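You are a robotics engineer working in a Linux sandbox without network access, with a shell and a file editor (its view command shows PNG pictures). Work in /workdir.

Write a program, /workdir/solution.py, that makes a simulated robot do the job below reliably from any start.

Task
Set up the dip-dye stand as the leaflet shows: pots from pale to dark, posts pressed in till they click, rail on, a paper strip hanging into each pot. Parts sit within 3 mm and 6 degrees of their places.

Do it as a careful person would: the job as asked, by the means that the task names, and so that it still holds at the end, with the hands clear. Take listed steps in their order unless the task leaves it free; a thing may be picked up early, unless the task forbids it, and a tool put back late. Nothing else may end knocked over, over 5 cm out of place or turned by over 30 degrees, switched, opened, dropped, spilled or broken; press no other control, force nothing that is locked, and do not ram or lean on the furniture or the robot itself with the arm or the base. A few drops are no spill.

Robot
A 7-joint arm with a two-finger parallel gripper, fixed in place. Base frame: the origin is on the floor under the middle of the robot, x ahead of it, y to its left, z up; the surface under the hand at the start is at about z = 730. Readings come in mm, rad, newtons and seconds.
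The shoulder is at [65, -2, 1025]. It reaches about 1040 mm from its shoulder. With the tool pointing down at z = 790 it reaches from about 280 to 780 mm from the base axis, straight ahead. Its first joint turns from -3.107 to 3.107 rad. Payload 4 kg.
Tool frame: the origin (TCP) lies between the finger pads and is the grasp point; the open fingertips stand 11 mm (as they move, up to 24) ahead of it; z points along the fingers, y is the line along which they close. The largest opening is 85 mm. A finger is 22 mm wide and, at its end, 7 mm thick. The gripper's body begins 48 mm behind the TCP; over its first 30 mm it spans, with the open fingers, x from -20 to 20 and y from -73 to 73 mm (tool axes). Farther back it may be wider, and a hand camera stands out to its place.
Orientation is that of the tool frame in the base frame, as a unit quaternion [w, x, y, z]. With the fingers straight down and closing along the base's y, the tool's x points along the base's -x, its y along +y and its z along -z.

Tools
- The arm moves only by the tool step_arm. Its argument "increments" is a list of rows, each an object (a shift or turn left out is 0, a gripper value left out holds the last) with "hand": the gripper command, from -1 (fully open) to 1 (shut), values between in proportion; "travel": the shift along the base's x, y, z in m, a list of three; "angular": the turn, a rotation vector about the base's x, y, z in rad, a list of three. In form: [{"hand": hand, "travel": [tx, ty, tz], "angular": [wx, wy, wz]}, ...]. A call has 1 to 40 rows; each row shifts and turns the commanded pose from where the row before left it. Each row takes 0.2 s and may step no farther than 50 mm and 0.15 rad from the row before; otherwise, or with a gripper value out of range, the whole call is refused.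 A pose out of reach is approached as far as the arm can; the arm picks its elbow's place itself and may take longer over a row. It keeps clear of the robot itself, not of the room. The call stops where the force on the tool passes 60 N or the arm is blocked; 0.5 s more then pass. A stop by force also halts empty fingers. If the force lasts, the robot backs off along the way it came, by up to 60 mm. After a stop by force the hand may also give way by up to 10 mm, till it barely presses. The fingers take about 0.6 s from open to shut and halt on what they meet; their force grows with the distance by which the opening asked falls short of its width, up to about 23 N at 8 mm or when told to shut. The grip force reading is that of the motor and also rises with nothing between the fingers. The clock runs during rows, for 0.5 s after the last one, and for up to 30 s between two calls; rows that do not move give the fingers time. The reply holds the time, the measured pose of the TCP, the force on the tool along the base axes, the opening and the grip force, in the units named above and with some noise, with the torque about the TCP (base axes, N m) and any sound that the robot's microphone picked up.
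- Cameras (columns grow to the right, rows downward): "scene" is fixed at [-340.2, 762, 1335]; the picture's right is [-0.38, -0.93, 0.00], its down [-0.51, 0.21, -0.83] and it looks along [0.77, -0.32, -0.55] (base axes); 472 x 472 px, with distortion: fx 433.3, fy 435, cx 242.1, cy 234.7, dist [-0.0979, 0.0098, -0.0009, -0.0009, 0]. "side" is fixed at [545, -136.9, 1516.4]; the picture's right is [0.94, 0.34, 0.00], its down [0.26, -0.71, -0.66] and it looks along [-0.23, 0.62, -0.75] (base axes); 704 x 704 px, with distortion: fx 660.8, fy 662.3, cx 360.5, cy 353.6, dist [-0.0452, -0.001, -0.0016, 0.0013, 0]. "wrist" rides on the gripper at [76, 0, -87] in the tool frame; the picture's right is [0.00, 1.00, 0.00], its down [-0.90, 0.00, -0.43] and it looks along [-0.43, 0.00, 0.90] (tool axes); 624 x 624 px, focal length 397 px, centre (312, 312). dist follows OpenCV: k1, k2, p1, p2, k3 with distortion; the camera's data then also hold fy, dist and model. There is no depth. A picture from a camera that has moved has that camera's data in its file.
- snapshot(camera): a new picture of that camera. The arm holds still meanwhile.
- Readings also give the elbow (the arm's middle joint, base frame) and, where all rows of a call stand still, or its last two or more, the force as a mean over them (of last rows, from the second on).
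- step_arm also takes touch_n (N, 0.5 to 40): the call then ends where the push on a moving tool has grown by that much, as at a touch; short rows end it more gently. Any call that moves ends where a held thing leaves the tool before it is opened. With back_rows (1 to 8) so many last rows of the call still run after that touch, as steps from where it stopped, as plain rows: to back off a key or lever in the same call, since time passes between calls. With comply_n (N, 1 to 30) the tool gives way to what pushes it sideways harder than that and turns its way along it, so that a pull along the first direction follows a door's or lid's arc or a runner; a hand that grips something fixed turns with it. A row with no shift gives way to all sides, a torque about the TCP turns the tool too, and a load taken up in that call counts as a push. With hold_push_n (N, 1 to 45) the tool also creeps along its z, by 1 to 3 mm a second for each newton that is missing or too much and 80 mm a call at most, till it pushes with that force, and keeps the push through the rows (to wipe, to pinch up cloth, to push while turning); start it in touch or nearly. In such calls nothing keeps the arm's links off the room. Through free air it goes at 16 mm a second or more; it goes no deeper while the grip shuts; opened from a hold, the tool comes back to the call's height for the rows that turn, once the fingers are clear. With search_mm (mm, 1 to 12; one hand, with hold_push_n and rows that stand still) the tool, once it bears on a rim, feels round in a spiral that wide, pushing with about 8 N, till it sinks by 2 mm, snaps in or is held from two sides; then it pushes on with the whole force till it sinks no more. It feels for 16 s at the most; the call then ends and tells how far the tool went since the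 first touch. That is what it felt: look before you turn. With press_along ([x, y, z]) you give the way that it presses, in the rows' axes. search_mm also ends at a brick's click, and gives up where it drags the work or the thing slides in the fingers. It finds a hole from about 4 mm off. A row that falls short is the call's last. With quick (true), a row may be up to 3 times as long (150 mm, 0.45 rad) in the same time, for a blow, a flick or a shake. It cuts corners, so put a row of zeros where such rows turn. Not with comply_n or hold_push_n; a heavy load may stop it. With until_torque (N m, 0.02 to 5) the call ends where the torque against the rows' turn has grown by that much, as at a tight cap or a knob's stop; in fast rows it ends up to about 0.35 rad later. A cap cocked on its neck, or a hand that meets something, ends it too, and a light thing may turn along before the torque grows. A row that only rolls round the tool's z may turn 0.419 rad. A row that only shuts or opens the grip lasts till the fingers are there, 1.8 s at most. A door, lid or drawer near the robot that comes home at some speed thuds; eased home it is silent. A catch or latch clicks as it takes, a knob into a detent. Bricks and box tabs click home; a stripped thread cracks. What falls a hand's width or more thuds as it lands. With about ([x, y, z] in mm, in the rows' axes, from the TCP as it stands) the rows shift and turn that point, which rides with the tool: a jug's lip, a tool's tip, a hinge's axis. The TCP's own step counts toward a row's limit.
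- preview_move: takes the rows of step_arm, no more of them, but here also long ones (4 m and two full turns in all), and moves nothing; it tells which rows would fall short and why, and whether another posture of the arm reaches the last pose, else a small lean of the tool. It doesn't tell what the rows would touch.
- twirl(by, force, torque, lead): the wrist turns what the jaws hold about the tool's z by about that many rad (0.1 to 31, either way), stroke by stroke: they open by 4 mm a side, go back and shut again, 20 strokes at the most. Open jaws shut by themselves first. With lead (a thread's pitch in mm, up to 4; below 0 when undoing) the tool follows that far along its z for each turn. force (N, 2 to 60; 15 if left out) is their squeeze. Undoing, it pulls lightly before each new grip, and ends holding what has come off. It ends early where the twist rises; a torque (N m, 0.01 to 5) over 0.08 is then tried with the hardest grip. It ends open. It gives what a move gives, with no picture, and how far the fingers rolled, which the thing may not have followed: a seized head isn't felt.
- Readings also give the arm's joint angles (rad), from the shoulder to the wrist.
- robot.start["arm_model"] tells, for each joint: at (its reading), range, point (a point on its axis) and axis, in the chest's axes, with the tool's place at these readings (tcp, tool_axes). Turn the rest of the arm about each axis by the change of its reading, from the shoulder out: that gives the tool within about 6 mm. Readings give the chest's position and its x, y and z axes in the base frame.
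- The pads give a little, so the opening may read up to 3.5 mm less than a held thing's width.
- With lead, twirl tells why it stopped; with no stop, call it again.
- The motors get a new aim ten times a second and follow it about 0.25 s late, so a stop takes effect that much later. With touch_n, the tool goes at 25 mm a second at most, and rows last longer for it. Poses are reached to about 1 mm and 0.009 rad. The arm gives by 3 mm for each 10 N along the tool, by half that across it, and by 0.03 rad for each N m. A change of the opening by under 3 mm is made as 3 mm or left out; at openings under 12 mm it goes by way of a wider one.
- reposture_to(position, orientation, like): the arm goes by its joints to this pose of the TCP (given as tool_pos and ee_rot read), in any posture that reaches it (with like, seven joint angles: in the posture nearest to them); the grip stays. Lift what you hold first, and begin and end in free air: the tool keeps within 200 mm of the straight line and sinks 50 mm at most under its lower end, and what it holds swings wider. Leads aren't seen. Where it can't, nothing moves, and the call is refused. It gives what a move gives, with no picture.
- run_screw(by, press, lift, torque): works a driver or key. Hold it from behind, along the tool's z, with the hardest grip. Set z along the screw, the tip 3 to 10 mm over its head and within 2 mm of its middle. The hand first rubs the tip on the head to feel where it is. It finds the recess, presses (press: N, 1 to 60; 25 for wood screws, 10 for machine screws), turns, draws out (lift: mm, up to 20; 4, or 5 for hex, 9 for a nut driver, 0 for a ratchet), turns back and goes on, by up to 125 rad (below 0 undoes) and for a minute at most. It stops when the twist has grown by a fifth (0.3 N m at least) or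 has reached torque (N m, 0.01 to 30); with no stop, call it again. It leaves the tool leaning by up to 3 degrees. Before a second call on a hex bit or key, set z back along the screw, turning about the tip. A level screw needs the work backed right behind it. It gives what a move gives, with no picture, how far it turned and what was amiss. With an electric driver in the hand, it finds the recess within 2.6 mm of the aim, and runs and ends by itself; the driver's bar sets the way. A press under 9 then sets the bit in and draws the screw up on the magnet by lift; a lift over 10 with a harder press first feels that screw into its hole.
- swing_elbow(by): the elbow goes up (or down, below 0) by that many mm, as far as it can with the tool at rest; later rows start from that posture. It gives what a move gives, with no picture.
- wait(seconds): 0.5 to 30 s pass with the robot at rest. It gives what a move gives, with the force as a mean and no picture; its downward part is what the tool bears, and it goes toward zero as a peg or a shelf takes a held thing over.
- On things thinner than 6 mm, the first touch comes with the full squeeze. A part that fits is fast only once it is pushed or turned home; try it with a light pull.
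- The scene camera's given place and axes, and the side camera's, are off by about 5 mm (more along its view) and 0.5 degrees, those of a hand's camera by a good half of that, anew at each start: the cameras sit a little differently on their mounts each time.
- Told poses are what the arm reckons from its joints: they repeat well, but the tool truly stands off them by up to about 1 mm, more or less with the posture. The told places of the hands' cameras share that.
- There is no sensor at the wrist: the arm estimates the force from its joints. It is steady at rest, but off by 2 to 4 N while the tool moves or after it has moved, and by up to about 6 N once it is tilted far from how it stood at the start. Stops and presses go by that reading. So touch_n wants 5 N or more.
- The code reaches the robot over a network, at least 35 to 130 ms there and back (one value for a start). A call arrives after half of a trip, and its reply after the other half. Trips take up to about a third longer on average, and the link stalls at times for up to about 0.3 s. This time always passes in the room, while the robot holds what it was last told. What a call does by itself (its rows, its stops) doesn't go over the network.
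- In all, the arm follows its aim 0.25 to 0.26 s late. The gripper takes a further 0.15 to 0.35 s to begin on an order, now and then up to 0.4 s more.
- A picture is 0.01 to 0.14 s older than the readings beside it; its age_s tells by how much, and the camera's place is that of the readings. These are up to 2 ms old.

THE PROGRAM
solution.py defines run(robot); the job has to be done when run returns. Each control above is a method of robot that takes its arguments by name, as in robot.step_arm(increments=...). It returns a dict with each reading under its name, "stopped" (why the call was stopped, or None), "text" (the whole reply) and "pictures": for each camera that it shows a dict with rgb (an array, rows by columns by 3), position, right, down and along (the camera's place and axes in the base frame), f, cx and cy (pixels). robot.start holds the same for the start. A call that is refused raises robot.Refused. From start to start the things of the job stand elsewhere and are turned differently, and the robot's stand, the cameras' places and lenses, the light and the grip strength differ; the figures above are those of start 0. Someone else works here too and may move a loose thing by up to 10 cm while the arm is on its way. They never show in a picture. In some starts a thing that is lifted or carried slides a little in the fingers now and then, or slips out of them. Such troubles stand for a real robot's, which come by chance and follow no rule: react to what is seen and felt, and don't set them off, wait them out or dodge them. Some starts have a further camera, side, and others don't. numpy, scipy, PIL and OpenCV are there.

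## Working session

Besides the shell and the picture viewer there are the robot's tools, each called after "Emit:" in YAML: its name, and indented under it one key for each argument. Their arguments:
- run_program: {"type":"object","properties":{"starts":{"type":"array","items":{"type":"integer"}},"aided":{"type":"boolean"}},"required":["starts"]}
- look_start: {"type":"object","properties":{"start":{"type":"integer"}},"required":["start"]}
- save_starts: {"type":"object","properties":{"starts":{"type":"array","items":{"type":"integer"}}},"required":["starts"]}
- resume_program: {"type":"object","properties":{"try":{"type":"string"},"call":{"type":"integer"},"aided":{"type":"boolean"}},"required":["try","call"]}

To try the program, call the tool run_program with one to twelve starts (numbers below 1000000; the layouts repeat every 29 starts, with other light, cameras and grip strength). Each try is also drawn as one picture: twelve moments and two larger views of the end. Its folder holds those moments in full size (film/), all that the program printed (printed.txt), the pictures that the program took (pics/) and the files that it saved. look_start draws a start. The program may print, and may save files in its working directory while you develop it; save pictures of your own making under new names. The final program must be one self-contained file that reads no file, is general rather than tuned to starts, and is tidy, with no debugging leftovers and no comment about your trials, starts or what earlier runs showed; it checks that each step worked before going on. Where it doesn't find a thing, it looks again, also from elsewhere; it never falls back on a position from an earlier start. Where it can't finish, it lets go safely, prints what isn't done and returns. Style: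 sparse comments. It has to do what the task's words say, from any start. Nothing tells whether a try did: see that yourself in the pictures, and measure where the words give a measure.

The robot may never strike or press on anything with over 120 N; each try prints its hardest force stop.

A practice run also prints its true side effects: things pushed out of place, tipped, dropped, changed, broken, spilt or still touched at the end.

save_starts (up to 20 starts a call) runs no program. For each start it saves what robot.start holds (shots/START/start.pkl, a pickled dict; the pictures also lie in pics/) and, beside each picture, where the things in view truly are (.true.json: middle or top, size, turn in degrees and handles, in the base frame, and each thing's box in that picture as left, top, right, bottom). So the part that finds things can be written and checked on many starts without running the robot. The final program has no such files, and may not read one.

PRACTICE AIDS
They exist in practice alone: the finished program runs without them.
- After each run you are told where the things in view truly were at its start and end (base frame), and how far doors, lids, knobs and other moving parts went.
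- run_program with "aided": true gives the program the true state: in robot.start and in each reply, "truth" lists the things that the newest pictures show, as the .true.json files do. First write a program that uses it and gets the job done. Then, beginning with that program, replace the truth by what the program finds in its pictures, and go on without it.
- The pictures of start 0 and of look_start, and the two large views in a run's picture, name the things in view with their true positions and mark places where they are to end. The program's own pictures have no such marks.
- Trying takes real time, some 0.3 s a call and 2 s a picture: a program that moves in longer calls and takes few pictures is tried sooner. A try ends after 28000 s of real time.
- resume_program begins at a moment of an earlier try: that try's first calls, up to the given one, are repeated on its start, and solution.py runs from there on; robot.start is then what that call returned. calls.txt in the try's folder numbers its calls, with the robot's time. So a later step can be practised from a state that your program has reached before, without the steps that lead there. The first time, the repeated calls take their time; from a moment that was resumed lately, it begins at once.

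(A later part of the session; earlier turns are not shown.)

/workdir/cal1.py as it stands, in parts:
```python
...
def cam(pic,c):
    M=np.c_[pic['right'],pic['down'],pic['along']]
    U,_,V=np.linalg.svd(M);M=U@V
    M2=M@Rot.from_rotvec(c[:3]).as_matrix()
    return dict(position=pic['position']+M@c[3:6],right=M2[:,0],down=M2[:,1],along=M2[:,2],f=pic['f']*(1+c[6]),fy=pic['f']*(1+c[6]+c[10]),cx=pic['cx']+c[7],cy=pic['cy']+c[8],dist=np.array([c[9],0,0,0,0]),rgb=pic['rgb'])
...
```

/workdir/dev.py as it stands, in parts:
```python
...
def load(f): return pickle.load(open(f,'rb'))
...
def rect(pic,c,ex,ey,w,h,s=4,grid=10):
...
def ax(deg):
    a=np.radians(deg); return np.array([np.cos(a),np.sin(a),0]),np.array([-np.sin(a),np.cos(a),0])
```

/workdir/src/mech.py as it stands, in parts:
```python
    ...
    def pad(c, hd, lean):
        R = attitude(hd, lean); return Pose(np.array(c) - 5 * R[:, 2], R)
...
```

Emit:
run_program:
  starts: [1]
  aided: true

```text
start 1: the program ran to its end; ended at 316 s after 211 calls; force stops 0; side effects: none; picture: runs/007_start1/film.png
truly, at the start (base frame, mm): dip stand base middle [354.0, 354.0, 743.0], turned -42.0 degrees; cream dye pot middle [198.0, 613.0, 762.0], turned -51.0 degrees; yellow dye pot middle [33.0, 594.0, 762.0], turned -51.0 degrees; orange dye pot middle [90.0, 524.0, 762.0], turned -51.0 degrees; red dye pot middle [141.0, 683.0, 762.0], turned -51.0 degrees; brown dye pot middle [115.0, 604.0, 762.0], turned -51.0 degrees; slotted rail middle [424.0, 421.0, 736.0], turned -44.0 degrees; paper strip middle [540.0, 67.0, 796.0], turned -59.0 degrees; paper strip middle [576.0, 89.0, 796.0], turned -59.0 degrees; paper strip middle [612.0, 110.0, 796.0], turned -59.0 degrees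; paper strip middle [648.0, 132.0, 796.0], turned -59.0 degrees; paper strip middle [684.0, 154.0, 796.0], turned -59.0 degrees; rail post middle [534.0, 172.0, 799.0], turned -59.0 degrees; rail post middle [594.0, 208.0, 799.0], turned -59.0 degrees; dip stand leaflet middle [539.0, 589.0, 863.0], turned -44.0 degrees; strip holder middle [589.0, 149.0, 780.0], turned -59.0 degrees
truly, at the end (base frame, mm): dip stand base middle [354.0, 354.0, 743.0], turned -42.0 degrees; cream dye pot middle [270.0, 429.0, 774.0], turned 10.0 degrees; yellow dye pot middle [313.0, 391.0, 774.0], turned -2.0 degrees; orange dye pot middle [353.0, 355.0, 774.0], turned 1.0 degrees; red dye pot middle [396.0, 316.0, 774.0], turned 3.0 degrees; brown dye pot middle [437.0, 279.0, 774.0], turned 3.0 degrees; slotted rail middle [354.0, 354.0, 848.0], turned -41.0 degrees; paper strip middle [270.0, 429.0, 819.0], turned -40.0 degrees; paper strip middle [312.0, 392.0, 819.0], turned -42.0 degrees; paper strip middle [355.0, 354.0, 820.0], turned -42.0 degrees; paper strip middle [396.0, 317.0, 820.0], turned -42.0 degrees; paper strip middle [438.0, 279.0, 820.0], turned -42.0 degrees; rail post middle [233.0, 462.0, 802.0], turned -42.0 degrees; rail post middle [475.0, 247.0, 803.0], turned -54.0 degrees; strip holder middle [589.0, 149.0, 780.0], turned -59.0 degrees; dip stand leaflet middle [539.0, 589.0, 863.0], turned -44.0 degrees
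```

```bash
cd /workdir; d=$(ls -d runs/* | tail -1); echo $d; grep -v PIC $d/log.txt | awk '/^POT cream/{s=1} /^POST/{s=0} /^STRIP 1/{s=1} !s' | cut -c1-400 | sed 's/  */ /g; s/\.0,/,/g'
```

```text
runs/007_start1
 send 26 {} None to [ 368.6 370.2 1045.7] err [ 0. -0.3 0.2] [-0.06 0.13 -0.03] F [-1. 1.7 0.9] w 85.2 0.1 [ 1.1 0.2 0.3 1.6 -0.1 1. 0. ] 
POST -1
 send 23 {} -0.05882352941176472 to [532.9 171.3 934.8] err [-0.3 -1.4 0.5] [ 0.4 -0.16 0.16] F [-1.2 1.2 -1.5] w 44.8 0.1 [ 0. 0.4 -0.4 1.8 0.2 0.7 0.1] 
 TRUE [([534, 172, 799.0], -59, 0), ([594, 208, 799.0], -59, 0)]
 send 2 {} None to [532.9 171.3 884.8] err [-0.4 -1. -0. ] [0.35 0.06 0.06] F [-2.1 0.1 -0.5] w 44.8 0.2 [ 0. 0.5 -0.4 1.8 0.2 0.6 0. ] 
 send 5 {} None to [532.9 171.3 824.8] err [-0.3 -1. -0.1] [ 0.36 -0.05 0.17] F [-1.4 2.3 -0.2] w 44.8 0.0 [ 0.1 0.6 -0.3 1.9 0.3 0.4 -0. ] 
 TRUE [([534, 172, 799.0], -59, 0), ([594, 208, 799.0], -59, 0)]
 fingers 0 w 18.0 25.4 F [-1.5 2.3 -0.2] [532.5 170.2 825. ] 
 send 5 {} None to [532.9 171.3 914.8] err [ 0. -1.8 0.4] [ 0.36 -0.05 0.17] F [-2.1 0.9 -1.3] w 18.0 25.7 [ 0. 0.5 -0.4 1.8 0.2 0.7 0. ] 
 TRUE [([535, 171, 890.0], -59, 1), ([594, 208, 799.0], -59, 0)]
 send 20 {} None to [232.7 461.4 844.8] err [-0.9 -1.3 -0.1] [ 0.13 -0.03 -0.03] F [-0.2 -0.2 -0.1] w 18.0 25.7 [ 1.1 0.6 -0.3 1.9 0.5 0.5 -0.9] 
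 TRUE [([234, 462, 819.0], -42, 0), ([594, 208, 799.0], -59, 0)]
 send 16 {'touch_n': 8} None to [232.7 461.4 821.8] err [-0.8 -1. 15.4] [ 0.09 0.07 -0.03] F [-2.5 -0.3 0.6] w 18.0 25.3 [ 1.1 0.6 -0.3 1.9 0.6 0.5 -0.9] stopped in row 9: TOUCH
 TRUE [([234, 462, 812.0], -42, 1), ([594, 208, 799.0], -59, 0)]
 send 5 {'hold_push_n': 30, 'search_mm': 3, 'press_along': [0, 0, -1]} None to [231.9 460.4 837.2] err [ -0.2 1. -30.3] [ 0.53 -0.9 0. ] F [-3.3 -1. 1.8] w 18.0 25.6 [ 1.2 0.6 -0.2 1.9 0.6 0.4 -1. ] the tool went since the first touch: [-0.3, 0.7, -30.6] | heard: snap | stopped in row 5: it sank and bears again, or is held from two sides; the commanded pose is now the measured one
 TRUE [([233, 462, 802.0], -42, 0), ([594, 208, 799.0], -59, 0)]
 fingers 45 w 44.4 0.1 F [-3.3 -1.5 2.1] [231.5 461.2 807.1] 
 send 4 {} None to [232.7 461.4 926.8] err [-0.4 0.1 0.4] [ 0.3 -0.08 -0.13] F [-0.3 2.8 -4.2] w 44.8 0.1 [ 1. 0.4 -0.4 1.8 0.4 0.7 -0.8] 
 TRUE [([233, 462, 802.0], -42, 0), ([594, 208, 799.0], -59, 0)]
POST 1
 send 15 {} -0.05882352941176472 to [593.1 207. 934.8] err [ 0.7 0.3 -0.7] [ 0.24 0.01 -0.02] F [-2. -0.8 -2.3] w 44.8 0.1 [ 0. 0.6 -0.5 1.5 0.2 0.9 0.4] 
 TRUE [([233, 462, 802.0], -42, 0), ([594, 208, 799.0], -59, 0)]
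 send 2 {} None to [593.1 207. 884.8] err [-0. 0.5 -0.7] [ 0.15 -0.03 -0.14] F [-1.4 0.4 -0.7] w 44.8 0.0 [ 0. 0.7 -0.4 1.6 0.2 0.7 0.3] 
 send 5 {} None to [593.1 207. 824.8] err [ 0.3 0.5 -0.5] [ 0.19 -0.13 -0.14] F [-0.4 0.5 1.8] w 44.4 0.1 [ 0.1 0.8 -0.4 1.6 0.3 0.6 0.3] 
 TRUE [([233, 462, 802.0], -42, 0), ([594, 208, 799.0], -59, 0)]
 fingers 0 w 18.0 25.6 F [-0.6 0.6 1.9] [593.4 207.4 824.6] 
 send 5 {} None to [593.1 207. 914.8] err [0.2 0.2 0.3] [ 0.19 -0.13 -0.14] F [-1.9 1. -0.7] w 18.0 26.0 [ 0. 0.6 -0.5 1.5 0.2 0.8 0.4] 
 TRUE [([233, 462, 802.0], -42, 0), ([594, 208, 890.0], -59, 0)]
 send 8 {} None to [473.5 244.6 844.8] err [-0.2 1. -0.4] [ 0.04 0.18 -0.02] F [-1.7 -0.4 0.8] w 18.0 25.1 [ 0.2 0.6 -0.4 1.9 0.3 0.4 0.1] 
 TRUE [([233, 462, 802.0], -42, 0), ([474, 246, 819.0], -59, 0)]
 send 16 {'touch_n': 8} None to [473.5 244.6 821.8] err [0.2 0.7 6.3] [ 0.04 0.18 -0.02] F [-3.3 0.1 1.8] w 18.0 25.8 [ 0.2 0.6 -0.3 2. 0.3 0.4 0.1] stopped in row 15: TOUCH
 TRUE [([233, 462, 802.0], -42, 0), ([475, 246, 803.0], -58, 1)]
 send 5 {'hold_push_n': 30, 'search_mm': 3, 'press_along': [0, 0, -1]} None to [473.7 245.3 828.1] err [ 2.1 2.2 -1.8] [ 0.08 0.08 -0.87] F [-5.6 -1. 7.4] w 17.6 25.9 [ 0.2 0.6 -0.3 1.9 0.3 0.4 0.1] the tool went since the first touch: [1.6, 1.7, -1.5]
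 TRUE [([233, 462, 802.0], -42, 0), ([476, 248, 803.0], -54, 2)]
 fingers 45 w 45.6 0.0 F [-2.8 -0.1 -1.3] [475.6 247.2 826.6] 
 send 4 {} None to [473.5 244.6 926.8] err [ 0.1 -1.6 -3.9] [-0.04 -0.16 0.72] F [-1.8 1.1 -0.8] w 45.6 0.0 [ 0.1 0.4 -0.5 1.8 0.2 0.7 0.2] 
 TRUE [([233, 462, 802.0], -42, 0), ([475, 247, 803.0], -54, 0)]
RAIL
 send 18 {} -0.05882352941176472 to [424. 421. 926.5] err [ 1. -1.6 -3.4] [0.15 0.06 0.93] F [-2.1 -0.7 -1.6] w 45.6 0.0 [ 0.5 0.8 -0.7 1.3 0.5 1.3 1.2] 
 TRUE [([424, 421, 736.0], -44, 0)]
 send 4 {} None to [424. 421. 796.5] err [ 0.5 -0.8 -3.7] [0.15 0.06 0.93] F [-1. 0.2 -0.8] w 45.6 0.1 [ 0.5 1. -0.7 1.4 0.6 1. 1.1] 
 send 3 {} None to [424. 421. 756.5] err [ 0.8 -1. -4.1] [0.15 0.06 0.93] F [-1.6 -1.8 0.3] w 45.6 0.1 [ 0.5 1. -0.6 1.4 0.7 0.9 1.1] 
 TRUE [([424, 421, 736.0], -44, 0)]
 fingers 0 w 28.1 25.5 F [-1.1 -1.4 2.5] [424.8 420.3 753.9] 
 send 8 {} None to [424. 421. 901.5] err [ 0.6 -1.6 -3.2] [0.15 0.06 0.93] F [-1.2 2.7 -2.7] w 28.1 25.8 [ 0.5 0.8 -0.7 1.3 0.5 1.2 1.2] 
 TRUE [([424, 420, 880.0], -43, 0)]
 send 7 {} None to [354. 354. 891.5] err [ 0.2 -1.8 -3.8] [-0.02 0.26 0.89] F [-1.3 0.9 -0.4] w 28.1 25.7 [ 0.4 0.7 -0.8 1.7 0.5 1. 1.1] 
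 TRUE [([353, 353, 870.0], -41, 0)]
 send 19 {'touch_n': 8} None to [354. 354. 864.5] err [ 0.6 -1. 1. ] [ 0.11 -0.04 0.89] F [-0.2 0.2 0.3] w 28.1 26.2 [ 0.4 0.7 -0.7 1.7 0.6 1. 1.1] stopped in row 19: TOUCH
 TRUE [([354, 354, 848.0], -41, 0)]
 fingers 45 w 45.2 0.0 F [ 0.1 0.4 -0.1] [354.6 353. 865.5] 
 send 3 {} None to [354. 354. 947.5] err [ 0.2 -0.6 0. ] [0.19 0.17 0.06] F [-1.7 0.5 -2.1] w 45.2 0.2 [ 0.4 0.6 -0.8 1.6 0.4 1.2 1.1] 
 TRUE [([354, 354, 848.0], -41, 0)]
STRIP 0
 send 24 {} -0.03529411764705892 to [538.2 65.9 958.8] err [-0.4 -0.4 -0. ] [-0.06 0.17 0.13] F [-1.3 1.8 0.1] w 45.2 0.1 [-0.4 0.3 -0.5 1.9 -0.1 0.6 0.6] 
 TRUE [([540, 67, 796.0], -59, 0), ([576, 89, 796.0], -59, 0), ([612, 110, 796.0], -59, 0), ([648, 132, 796.0], -59, 0), ([684, 154, 796.0], -59, 0), ([589, 149, 780.0], -59, 0)]
 send 3 {} None to [538.2 65.9 888.8] err [-0.8 -0.8 -0.6] [ 0.12 -0.15 0.27] F [-1.2 2.1 -1.1] w 45.2 0.1 [-0.3 0.4 -0.4 2. -0.1 0.3 0.6] 
 send 3 {} None to [538.2 65.9 858.8] err [-0.3 -0.8 -0.9] [ 0.12 -0.15 0.27] F [-1.1 1.9 2. ] w 45.2 0.0 [-0.3 0.5 -0.4 2.1 -0.1 0.2 0.6] 
 fingers 0 w 26.8 25.7 F [-1. 0.9 1. ] [537.4 65. 858.4] 
 send 12 {} None to [538.2 65.9 988.8] err [-1.1 -0.3 -0.2] [ 0.09 -0.04 0.27] F [-0.4 0.5 -0.7] w 26.8 26.0 [-0.4 0.3 -0.5 1.9 -0.1 0.6 0.6] 
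 TRUE [([540, 67, 926.0], -59, 0), ([576, 89, 796.0], -59, 0), ([612, 110, 796.0], -59, 0), ([648, 132, 796.0], -59, 0), ([684, 154, 796.0], -59, 0), ([589, 149, 780.0], -59, 0)]
 send 19 {} None to [269.4 427.4 979.8] err [-1.6 -0.1 -0.5] [0.11 0.02 0. ] F [-1.4 1.7 1.4] w 26.8 25.5 [ 0.7 0.3 -0.6 1.9 0.6 0.7 -0.8] 
 TRUE [([270, 430, 917.0], -42, 0), ([576, 89, 796.0], -59, 0), ([612, 110, 796.0], -59, 0), ([648, 132, 796.0], -59, 0), ([684, 154, 796.0], -59, 0)]
 send 13 {'touch_n': 6} None to [269.4 427.4 951.8] err [-0.8 0. 17.9] [ 0.27 -0.06 0.06] F [-0.7 0.6 1. ] w 26.8 25.3 [ 0.8 0.3 -0.6 2. 0.6 0.6 -0.9] stopped in row 8: TOUCH
 TRUE [([271, 430, 907.0], -42, 0), ([576, 89, 796.0], -59, 0), ([612, 110, 796.0], -59, 0), ([648, 132, 796.0], -59, 0), ([684, 154, 796.0], -59, 0)]
 send 25 {'touch_n': 6} None to [269.4 427.4 879.8] err [-0.6 -0.5 89.5] [ 0.33 -0.13 -0.1 ] F [-1.9 0.7 0.4] w 26.8 26.0 [ 0.8 0.3 -0.6 2. 0.6 0.6 -0.9] stopped in row 3: TOUCH
 TRUE [([271, 430, 907.0], -42, 0), ([576, 89, 796.0], -59, 0), ([612, 110, 796.0], -59, 0), ([648, 132, 796.0], -59, 0), ([684, 154, 796.0], -59, 0)]
 fingers 42 w 41.6 0.0 F [-1.9 0.8 0.6] [268.7 427.1 969.3] heard: thud
 send 1 {} None to [269.4 427.4 971.8] err [ 0.2 -0.2 -0. ] [-0.34 0.21 -0.08] F [-2.2 0.3 0.9] w 41.6 0.1 [ 0.7 0.3 -0.6 1.9 0.6 0.6 -0.9] 
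 TRUE [([270, 428, 819.0], -40, 0), ([576, 89, 796.0], -59, 0), ([612, 110, 796.0], -59, 0), ([648, 132, 796.0], -59, 0), ([684, 154, 796.0], -59, 0)]
```

```bash
cd /workdir; cat >> dev.py <<'E'
import glob, os
def shot(f):
    r=load(f)
    for p in r['pictures'].values(): p['rgb']=cv2.imdecode(p['rgb'],1)
    return r
def sheet(ims,cols,out,sz=None,labels=None):
    ims=[cv2.resize(i,(sz,sz),interpolation=cv2.INTER_AREA) if sz else np.ascontiguousarray(i) for i in ims]
    if labels:
        for i,l in zip(ims,labels): cv2.putText(i,str(l),(3,14),0,.45,(0,255,255),1)
    while len(ims)%cols: ims.append(np.zeros_like(ims[0]))
    cv2.imwrite(out,np.vstack([np.hstack(ims[i:i+cols]) for i in range(0,len(ims),cols)]))
def show(run,nums,cols=3,sz=None,out='pics/a.png'):
    fs=[glob.glob(f'runs/{run}/s{n:03d}_*.pkl')[0] for n in nums]
    sheet([list(shot(f)['pictures'].values())[0]['rgb'][:,:,::-1] for f in fs],cols,out,sz,[os.path.basename(f)[:-4] for f in fs])
E
ls runs/007_start1 | tr '\n' ' ' | sed 's/.pkl//g'; python3 -c "
from dev import *
show('007_start1',[8,9,10,23,25,27],3,560,'pics/a.png')
show('007_start1',[32,33,35,38,42,45],3,560,'pics/b.png')
show('007_start1',[46,47,49,52,53,54,55,63,65],3,560,'pics/c.png')
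"
```

```text
calls.txt film film.png log.txt pics printed.txt s001_over s002_pot_hover s003_pot_at s004_pot_up s005_pot_over s006_pot_in s007_pot_done s008_pot_hover s009_pot_at s010_pot_up s011_pot_over s012_pot_in s013_pot_done s014_pot_hover s015_pot_at s016_pot_up s017_pot_over s018_pot_in s019_pot_done s020_pot_hover s021_pot_at s022_pot_up s023_pot_over s024_pot_in s025_pot_done s026_pot_hover s027_pot_at s028_pot_up s029_pot_over s030_pot_in s031_pot_done s032_post_hover s033_post_at s034_post_up s035_post_over s036_post_touch s037_post_in s038_post_done s039_post_hover s040_post_at s041_post_up s042_post_over s043_post_touch s044_post_in s045_post_done s046_rail_hover s047_rail_at s048_rail_up s049_rail_over s050_rail_in s051_rail_done s052_strip_hover s053_strip_at s054_strip_up s055_strip_over s056_strip_tip s057_strip_in s058_strip_done s059_strip_hover s060_strip_at s061_strip_up s062_strip_over s063_strip_tip s064_strip_in s065_strip_done s066_strip_hover s067_strip_at s068_strip_up s069_strip_over s070_strip_tip s071_strip_in s072_strip_done s073_strip_hover s074_strip_at s075_strip_up s076_strip_over s077_strip_tip s078_strip_in s079_strip_done s080_strip_hover s081_strip_at s082_strip_up s083_strip_over s084_strip_tip s085_strip_in s086_strip_done solution.py 
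```

View /workdir/pics/a.png

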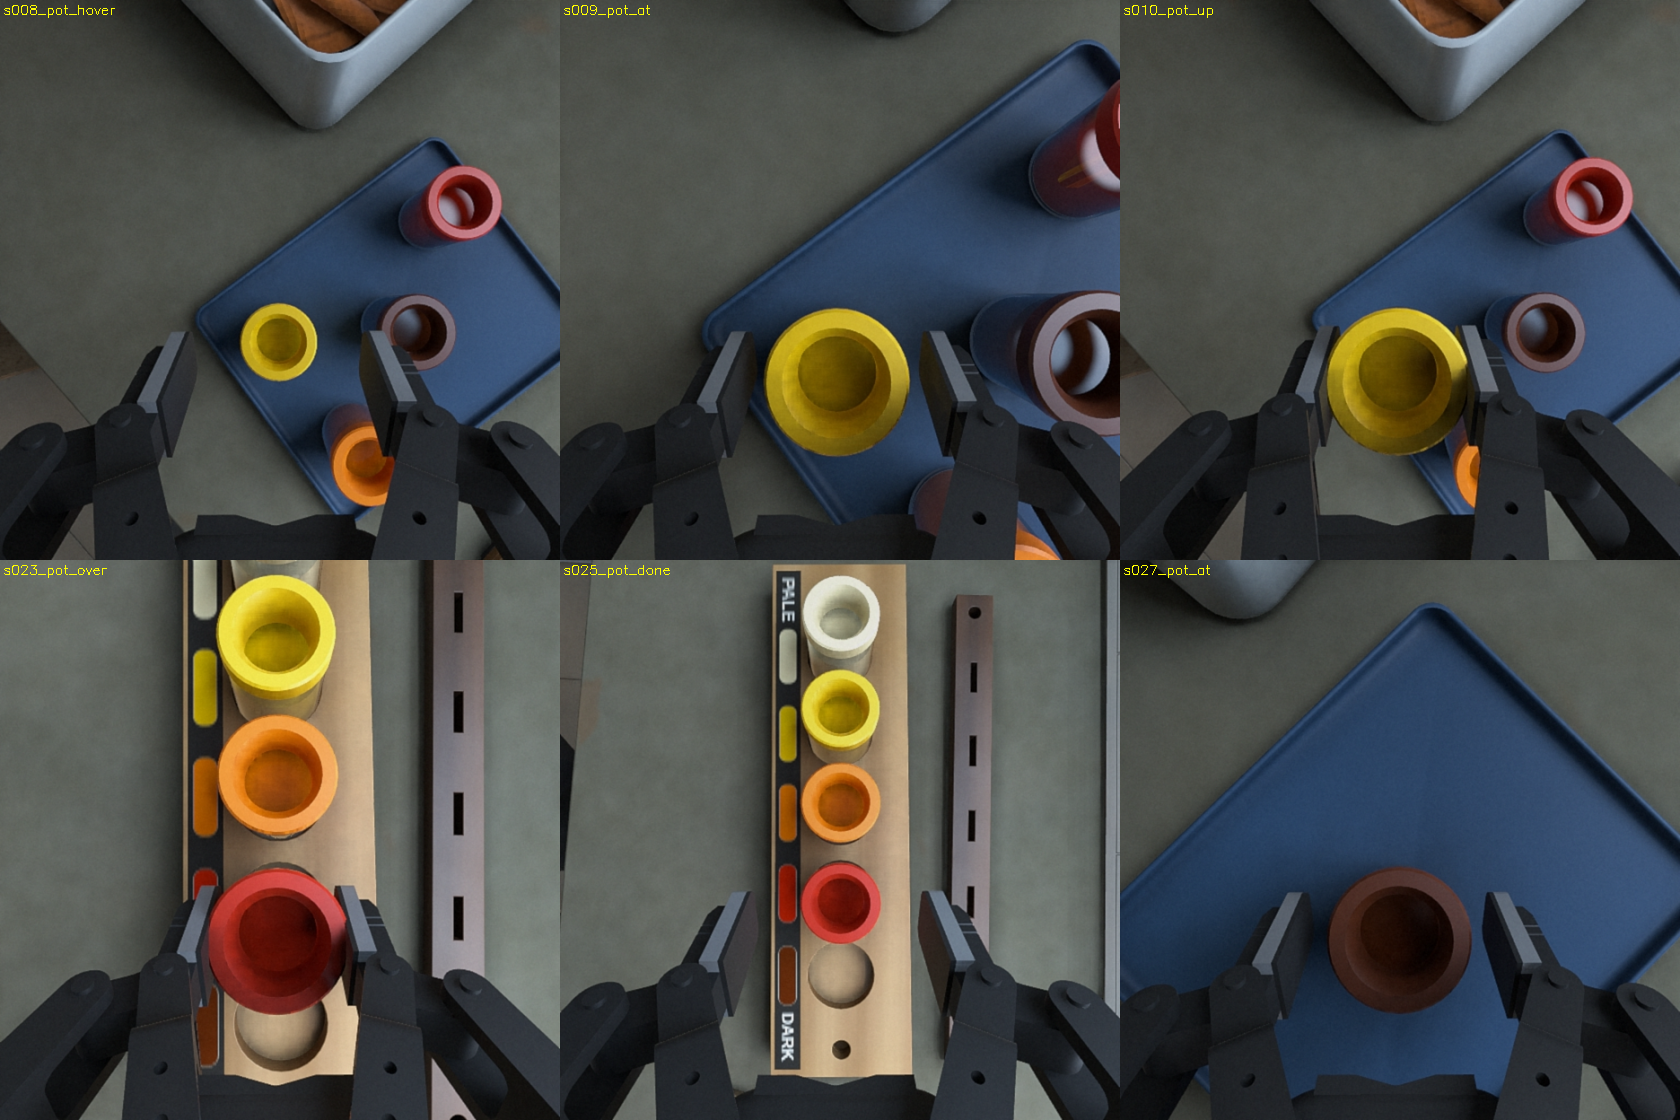

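View /workdir/pics/b.png

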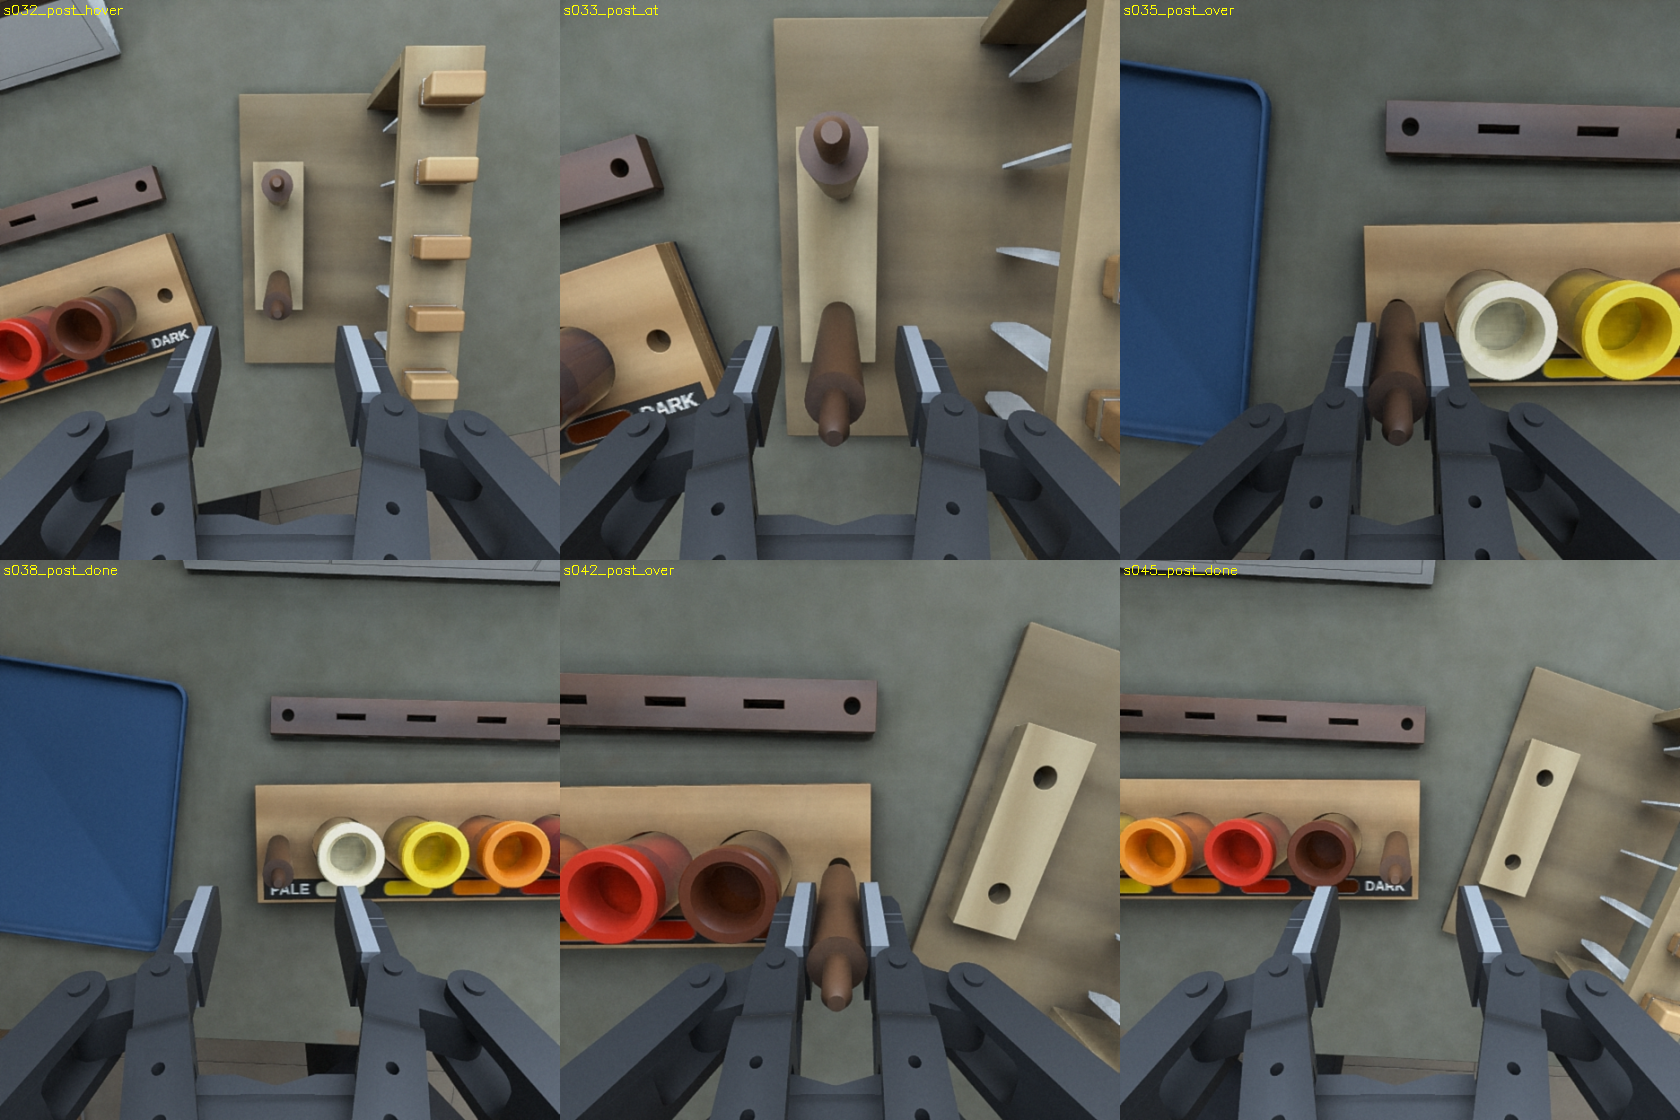

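View /workdir/pics/c.png

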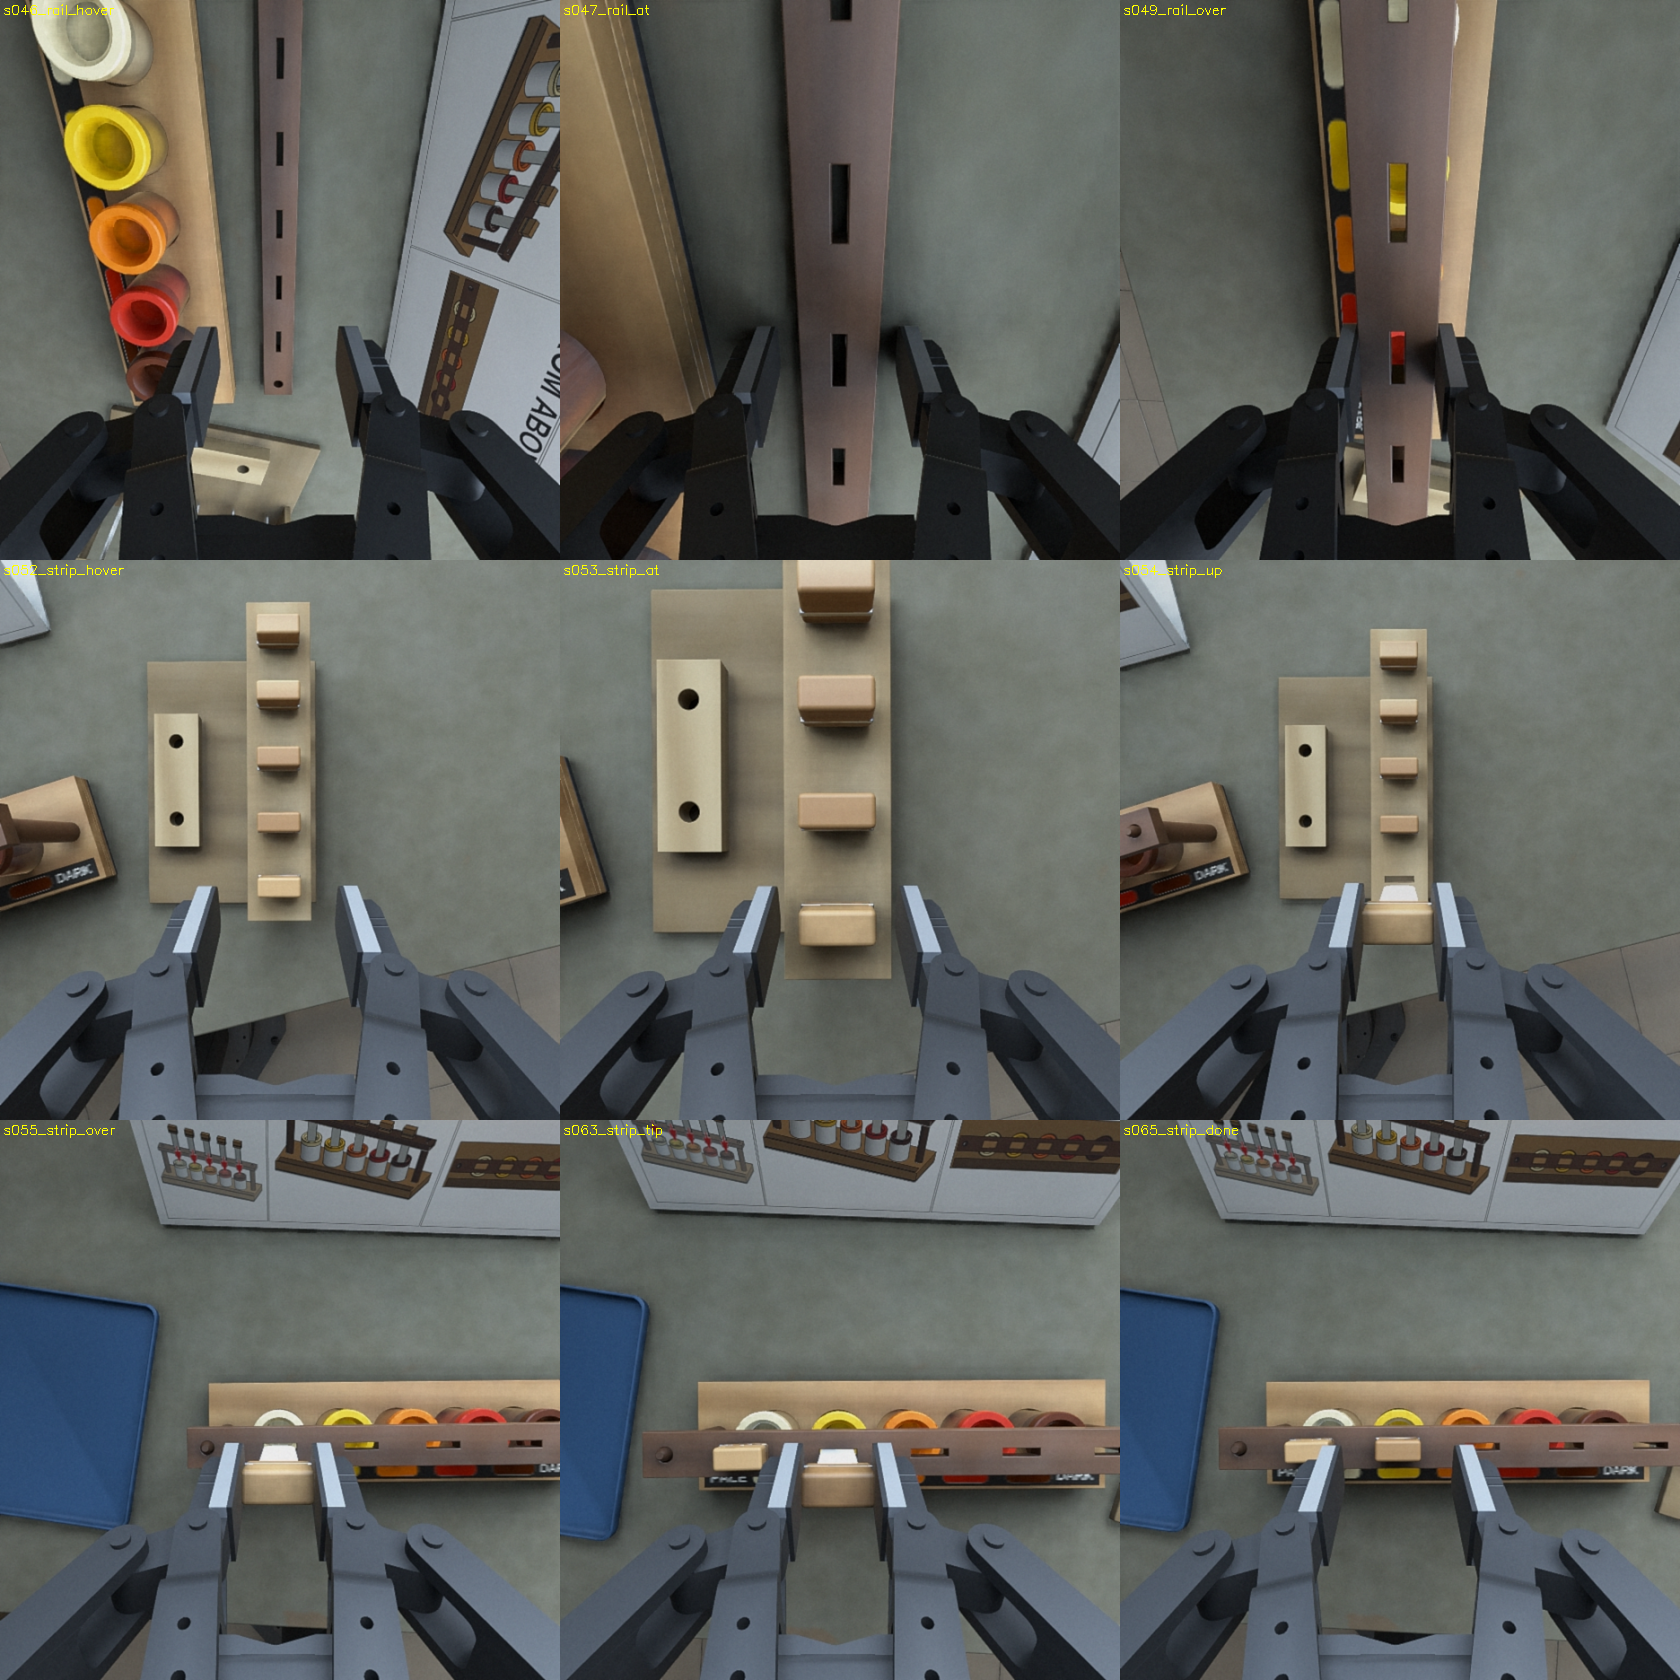

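```bash
cd /workdir; python3 - <<'E'
from cal1 import *
c=np.r_[np.radians([0,-.02,.03]),.8,-3.25,-8.5,0,-.5,-.5,0,0]
g=lambda n:cam(shot(glob.glob('runs/007_start1/s%03d*'%n)[0])['pictures']['wrist'],c)
u,v=ax(-59)
def R(n,z,x,y,w,h,s): 
    im=rect(g(n),np.array([589,149,z])+x*u+y*v,u,v,w,h,s,10); cv2.putText(im,'%d z%d'%(n,z),(40,45),0,.5,(0,255,255),1); return im
a=np.hstack([R(52,736,0,0,180,250,2.8),R(80,736,0,0,180,250,2.8),R(52,830,45,0,60,250,2.8),R(80,830,45,0,60,250,2.8),R(53,850,45,0,60,250,2.8)])
def P(n,z,x,y):
    return rect(g(n),[x,y,z],[1,0,0],[0,1,0],60,60,5,5)
b=np.hstack([np.ascontiguousarray(np.rot90(R(n,754,-48,0,60,125,3.2))) for n in (53,45,42)])
e=np.hstack([P(9,790,33,594),P(27,790,115,604),P(8,790,141,683),P(33,839.5,594,208),P(33,857,594,208)])
W=max(x.shape[1] for x in(a,b,e))
cv2.imwrite('pics/a.png',np.vstack([np.pad(x,((0,0),(0,W-x.shape[1]),(0,0))) for x in(a,b,e)]))
E
```

```text
(no output)
```

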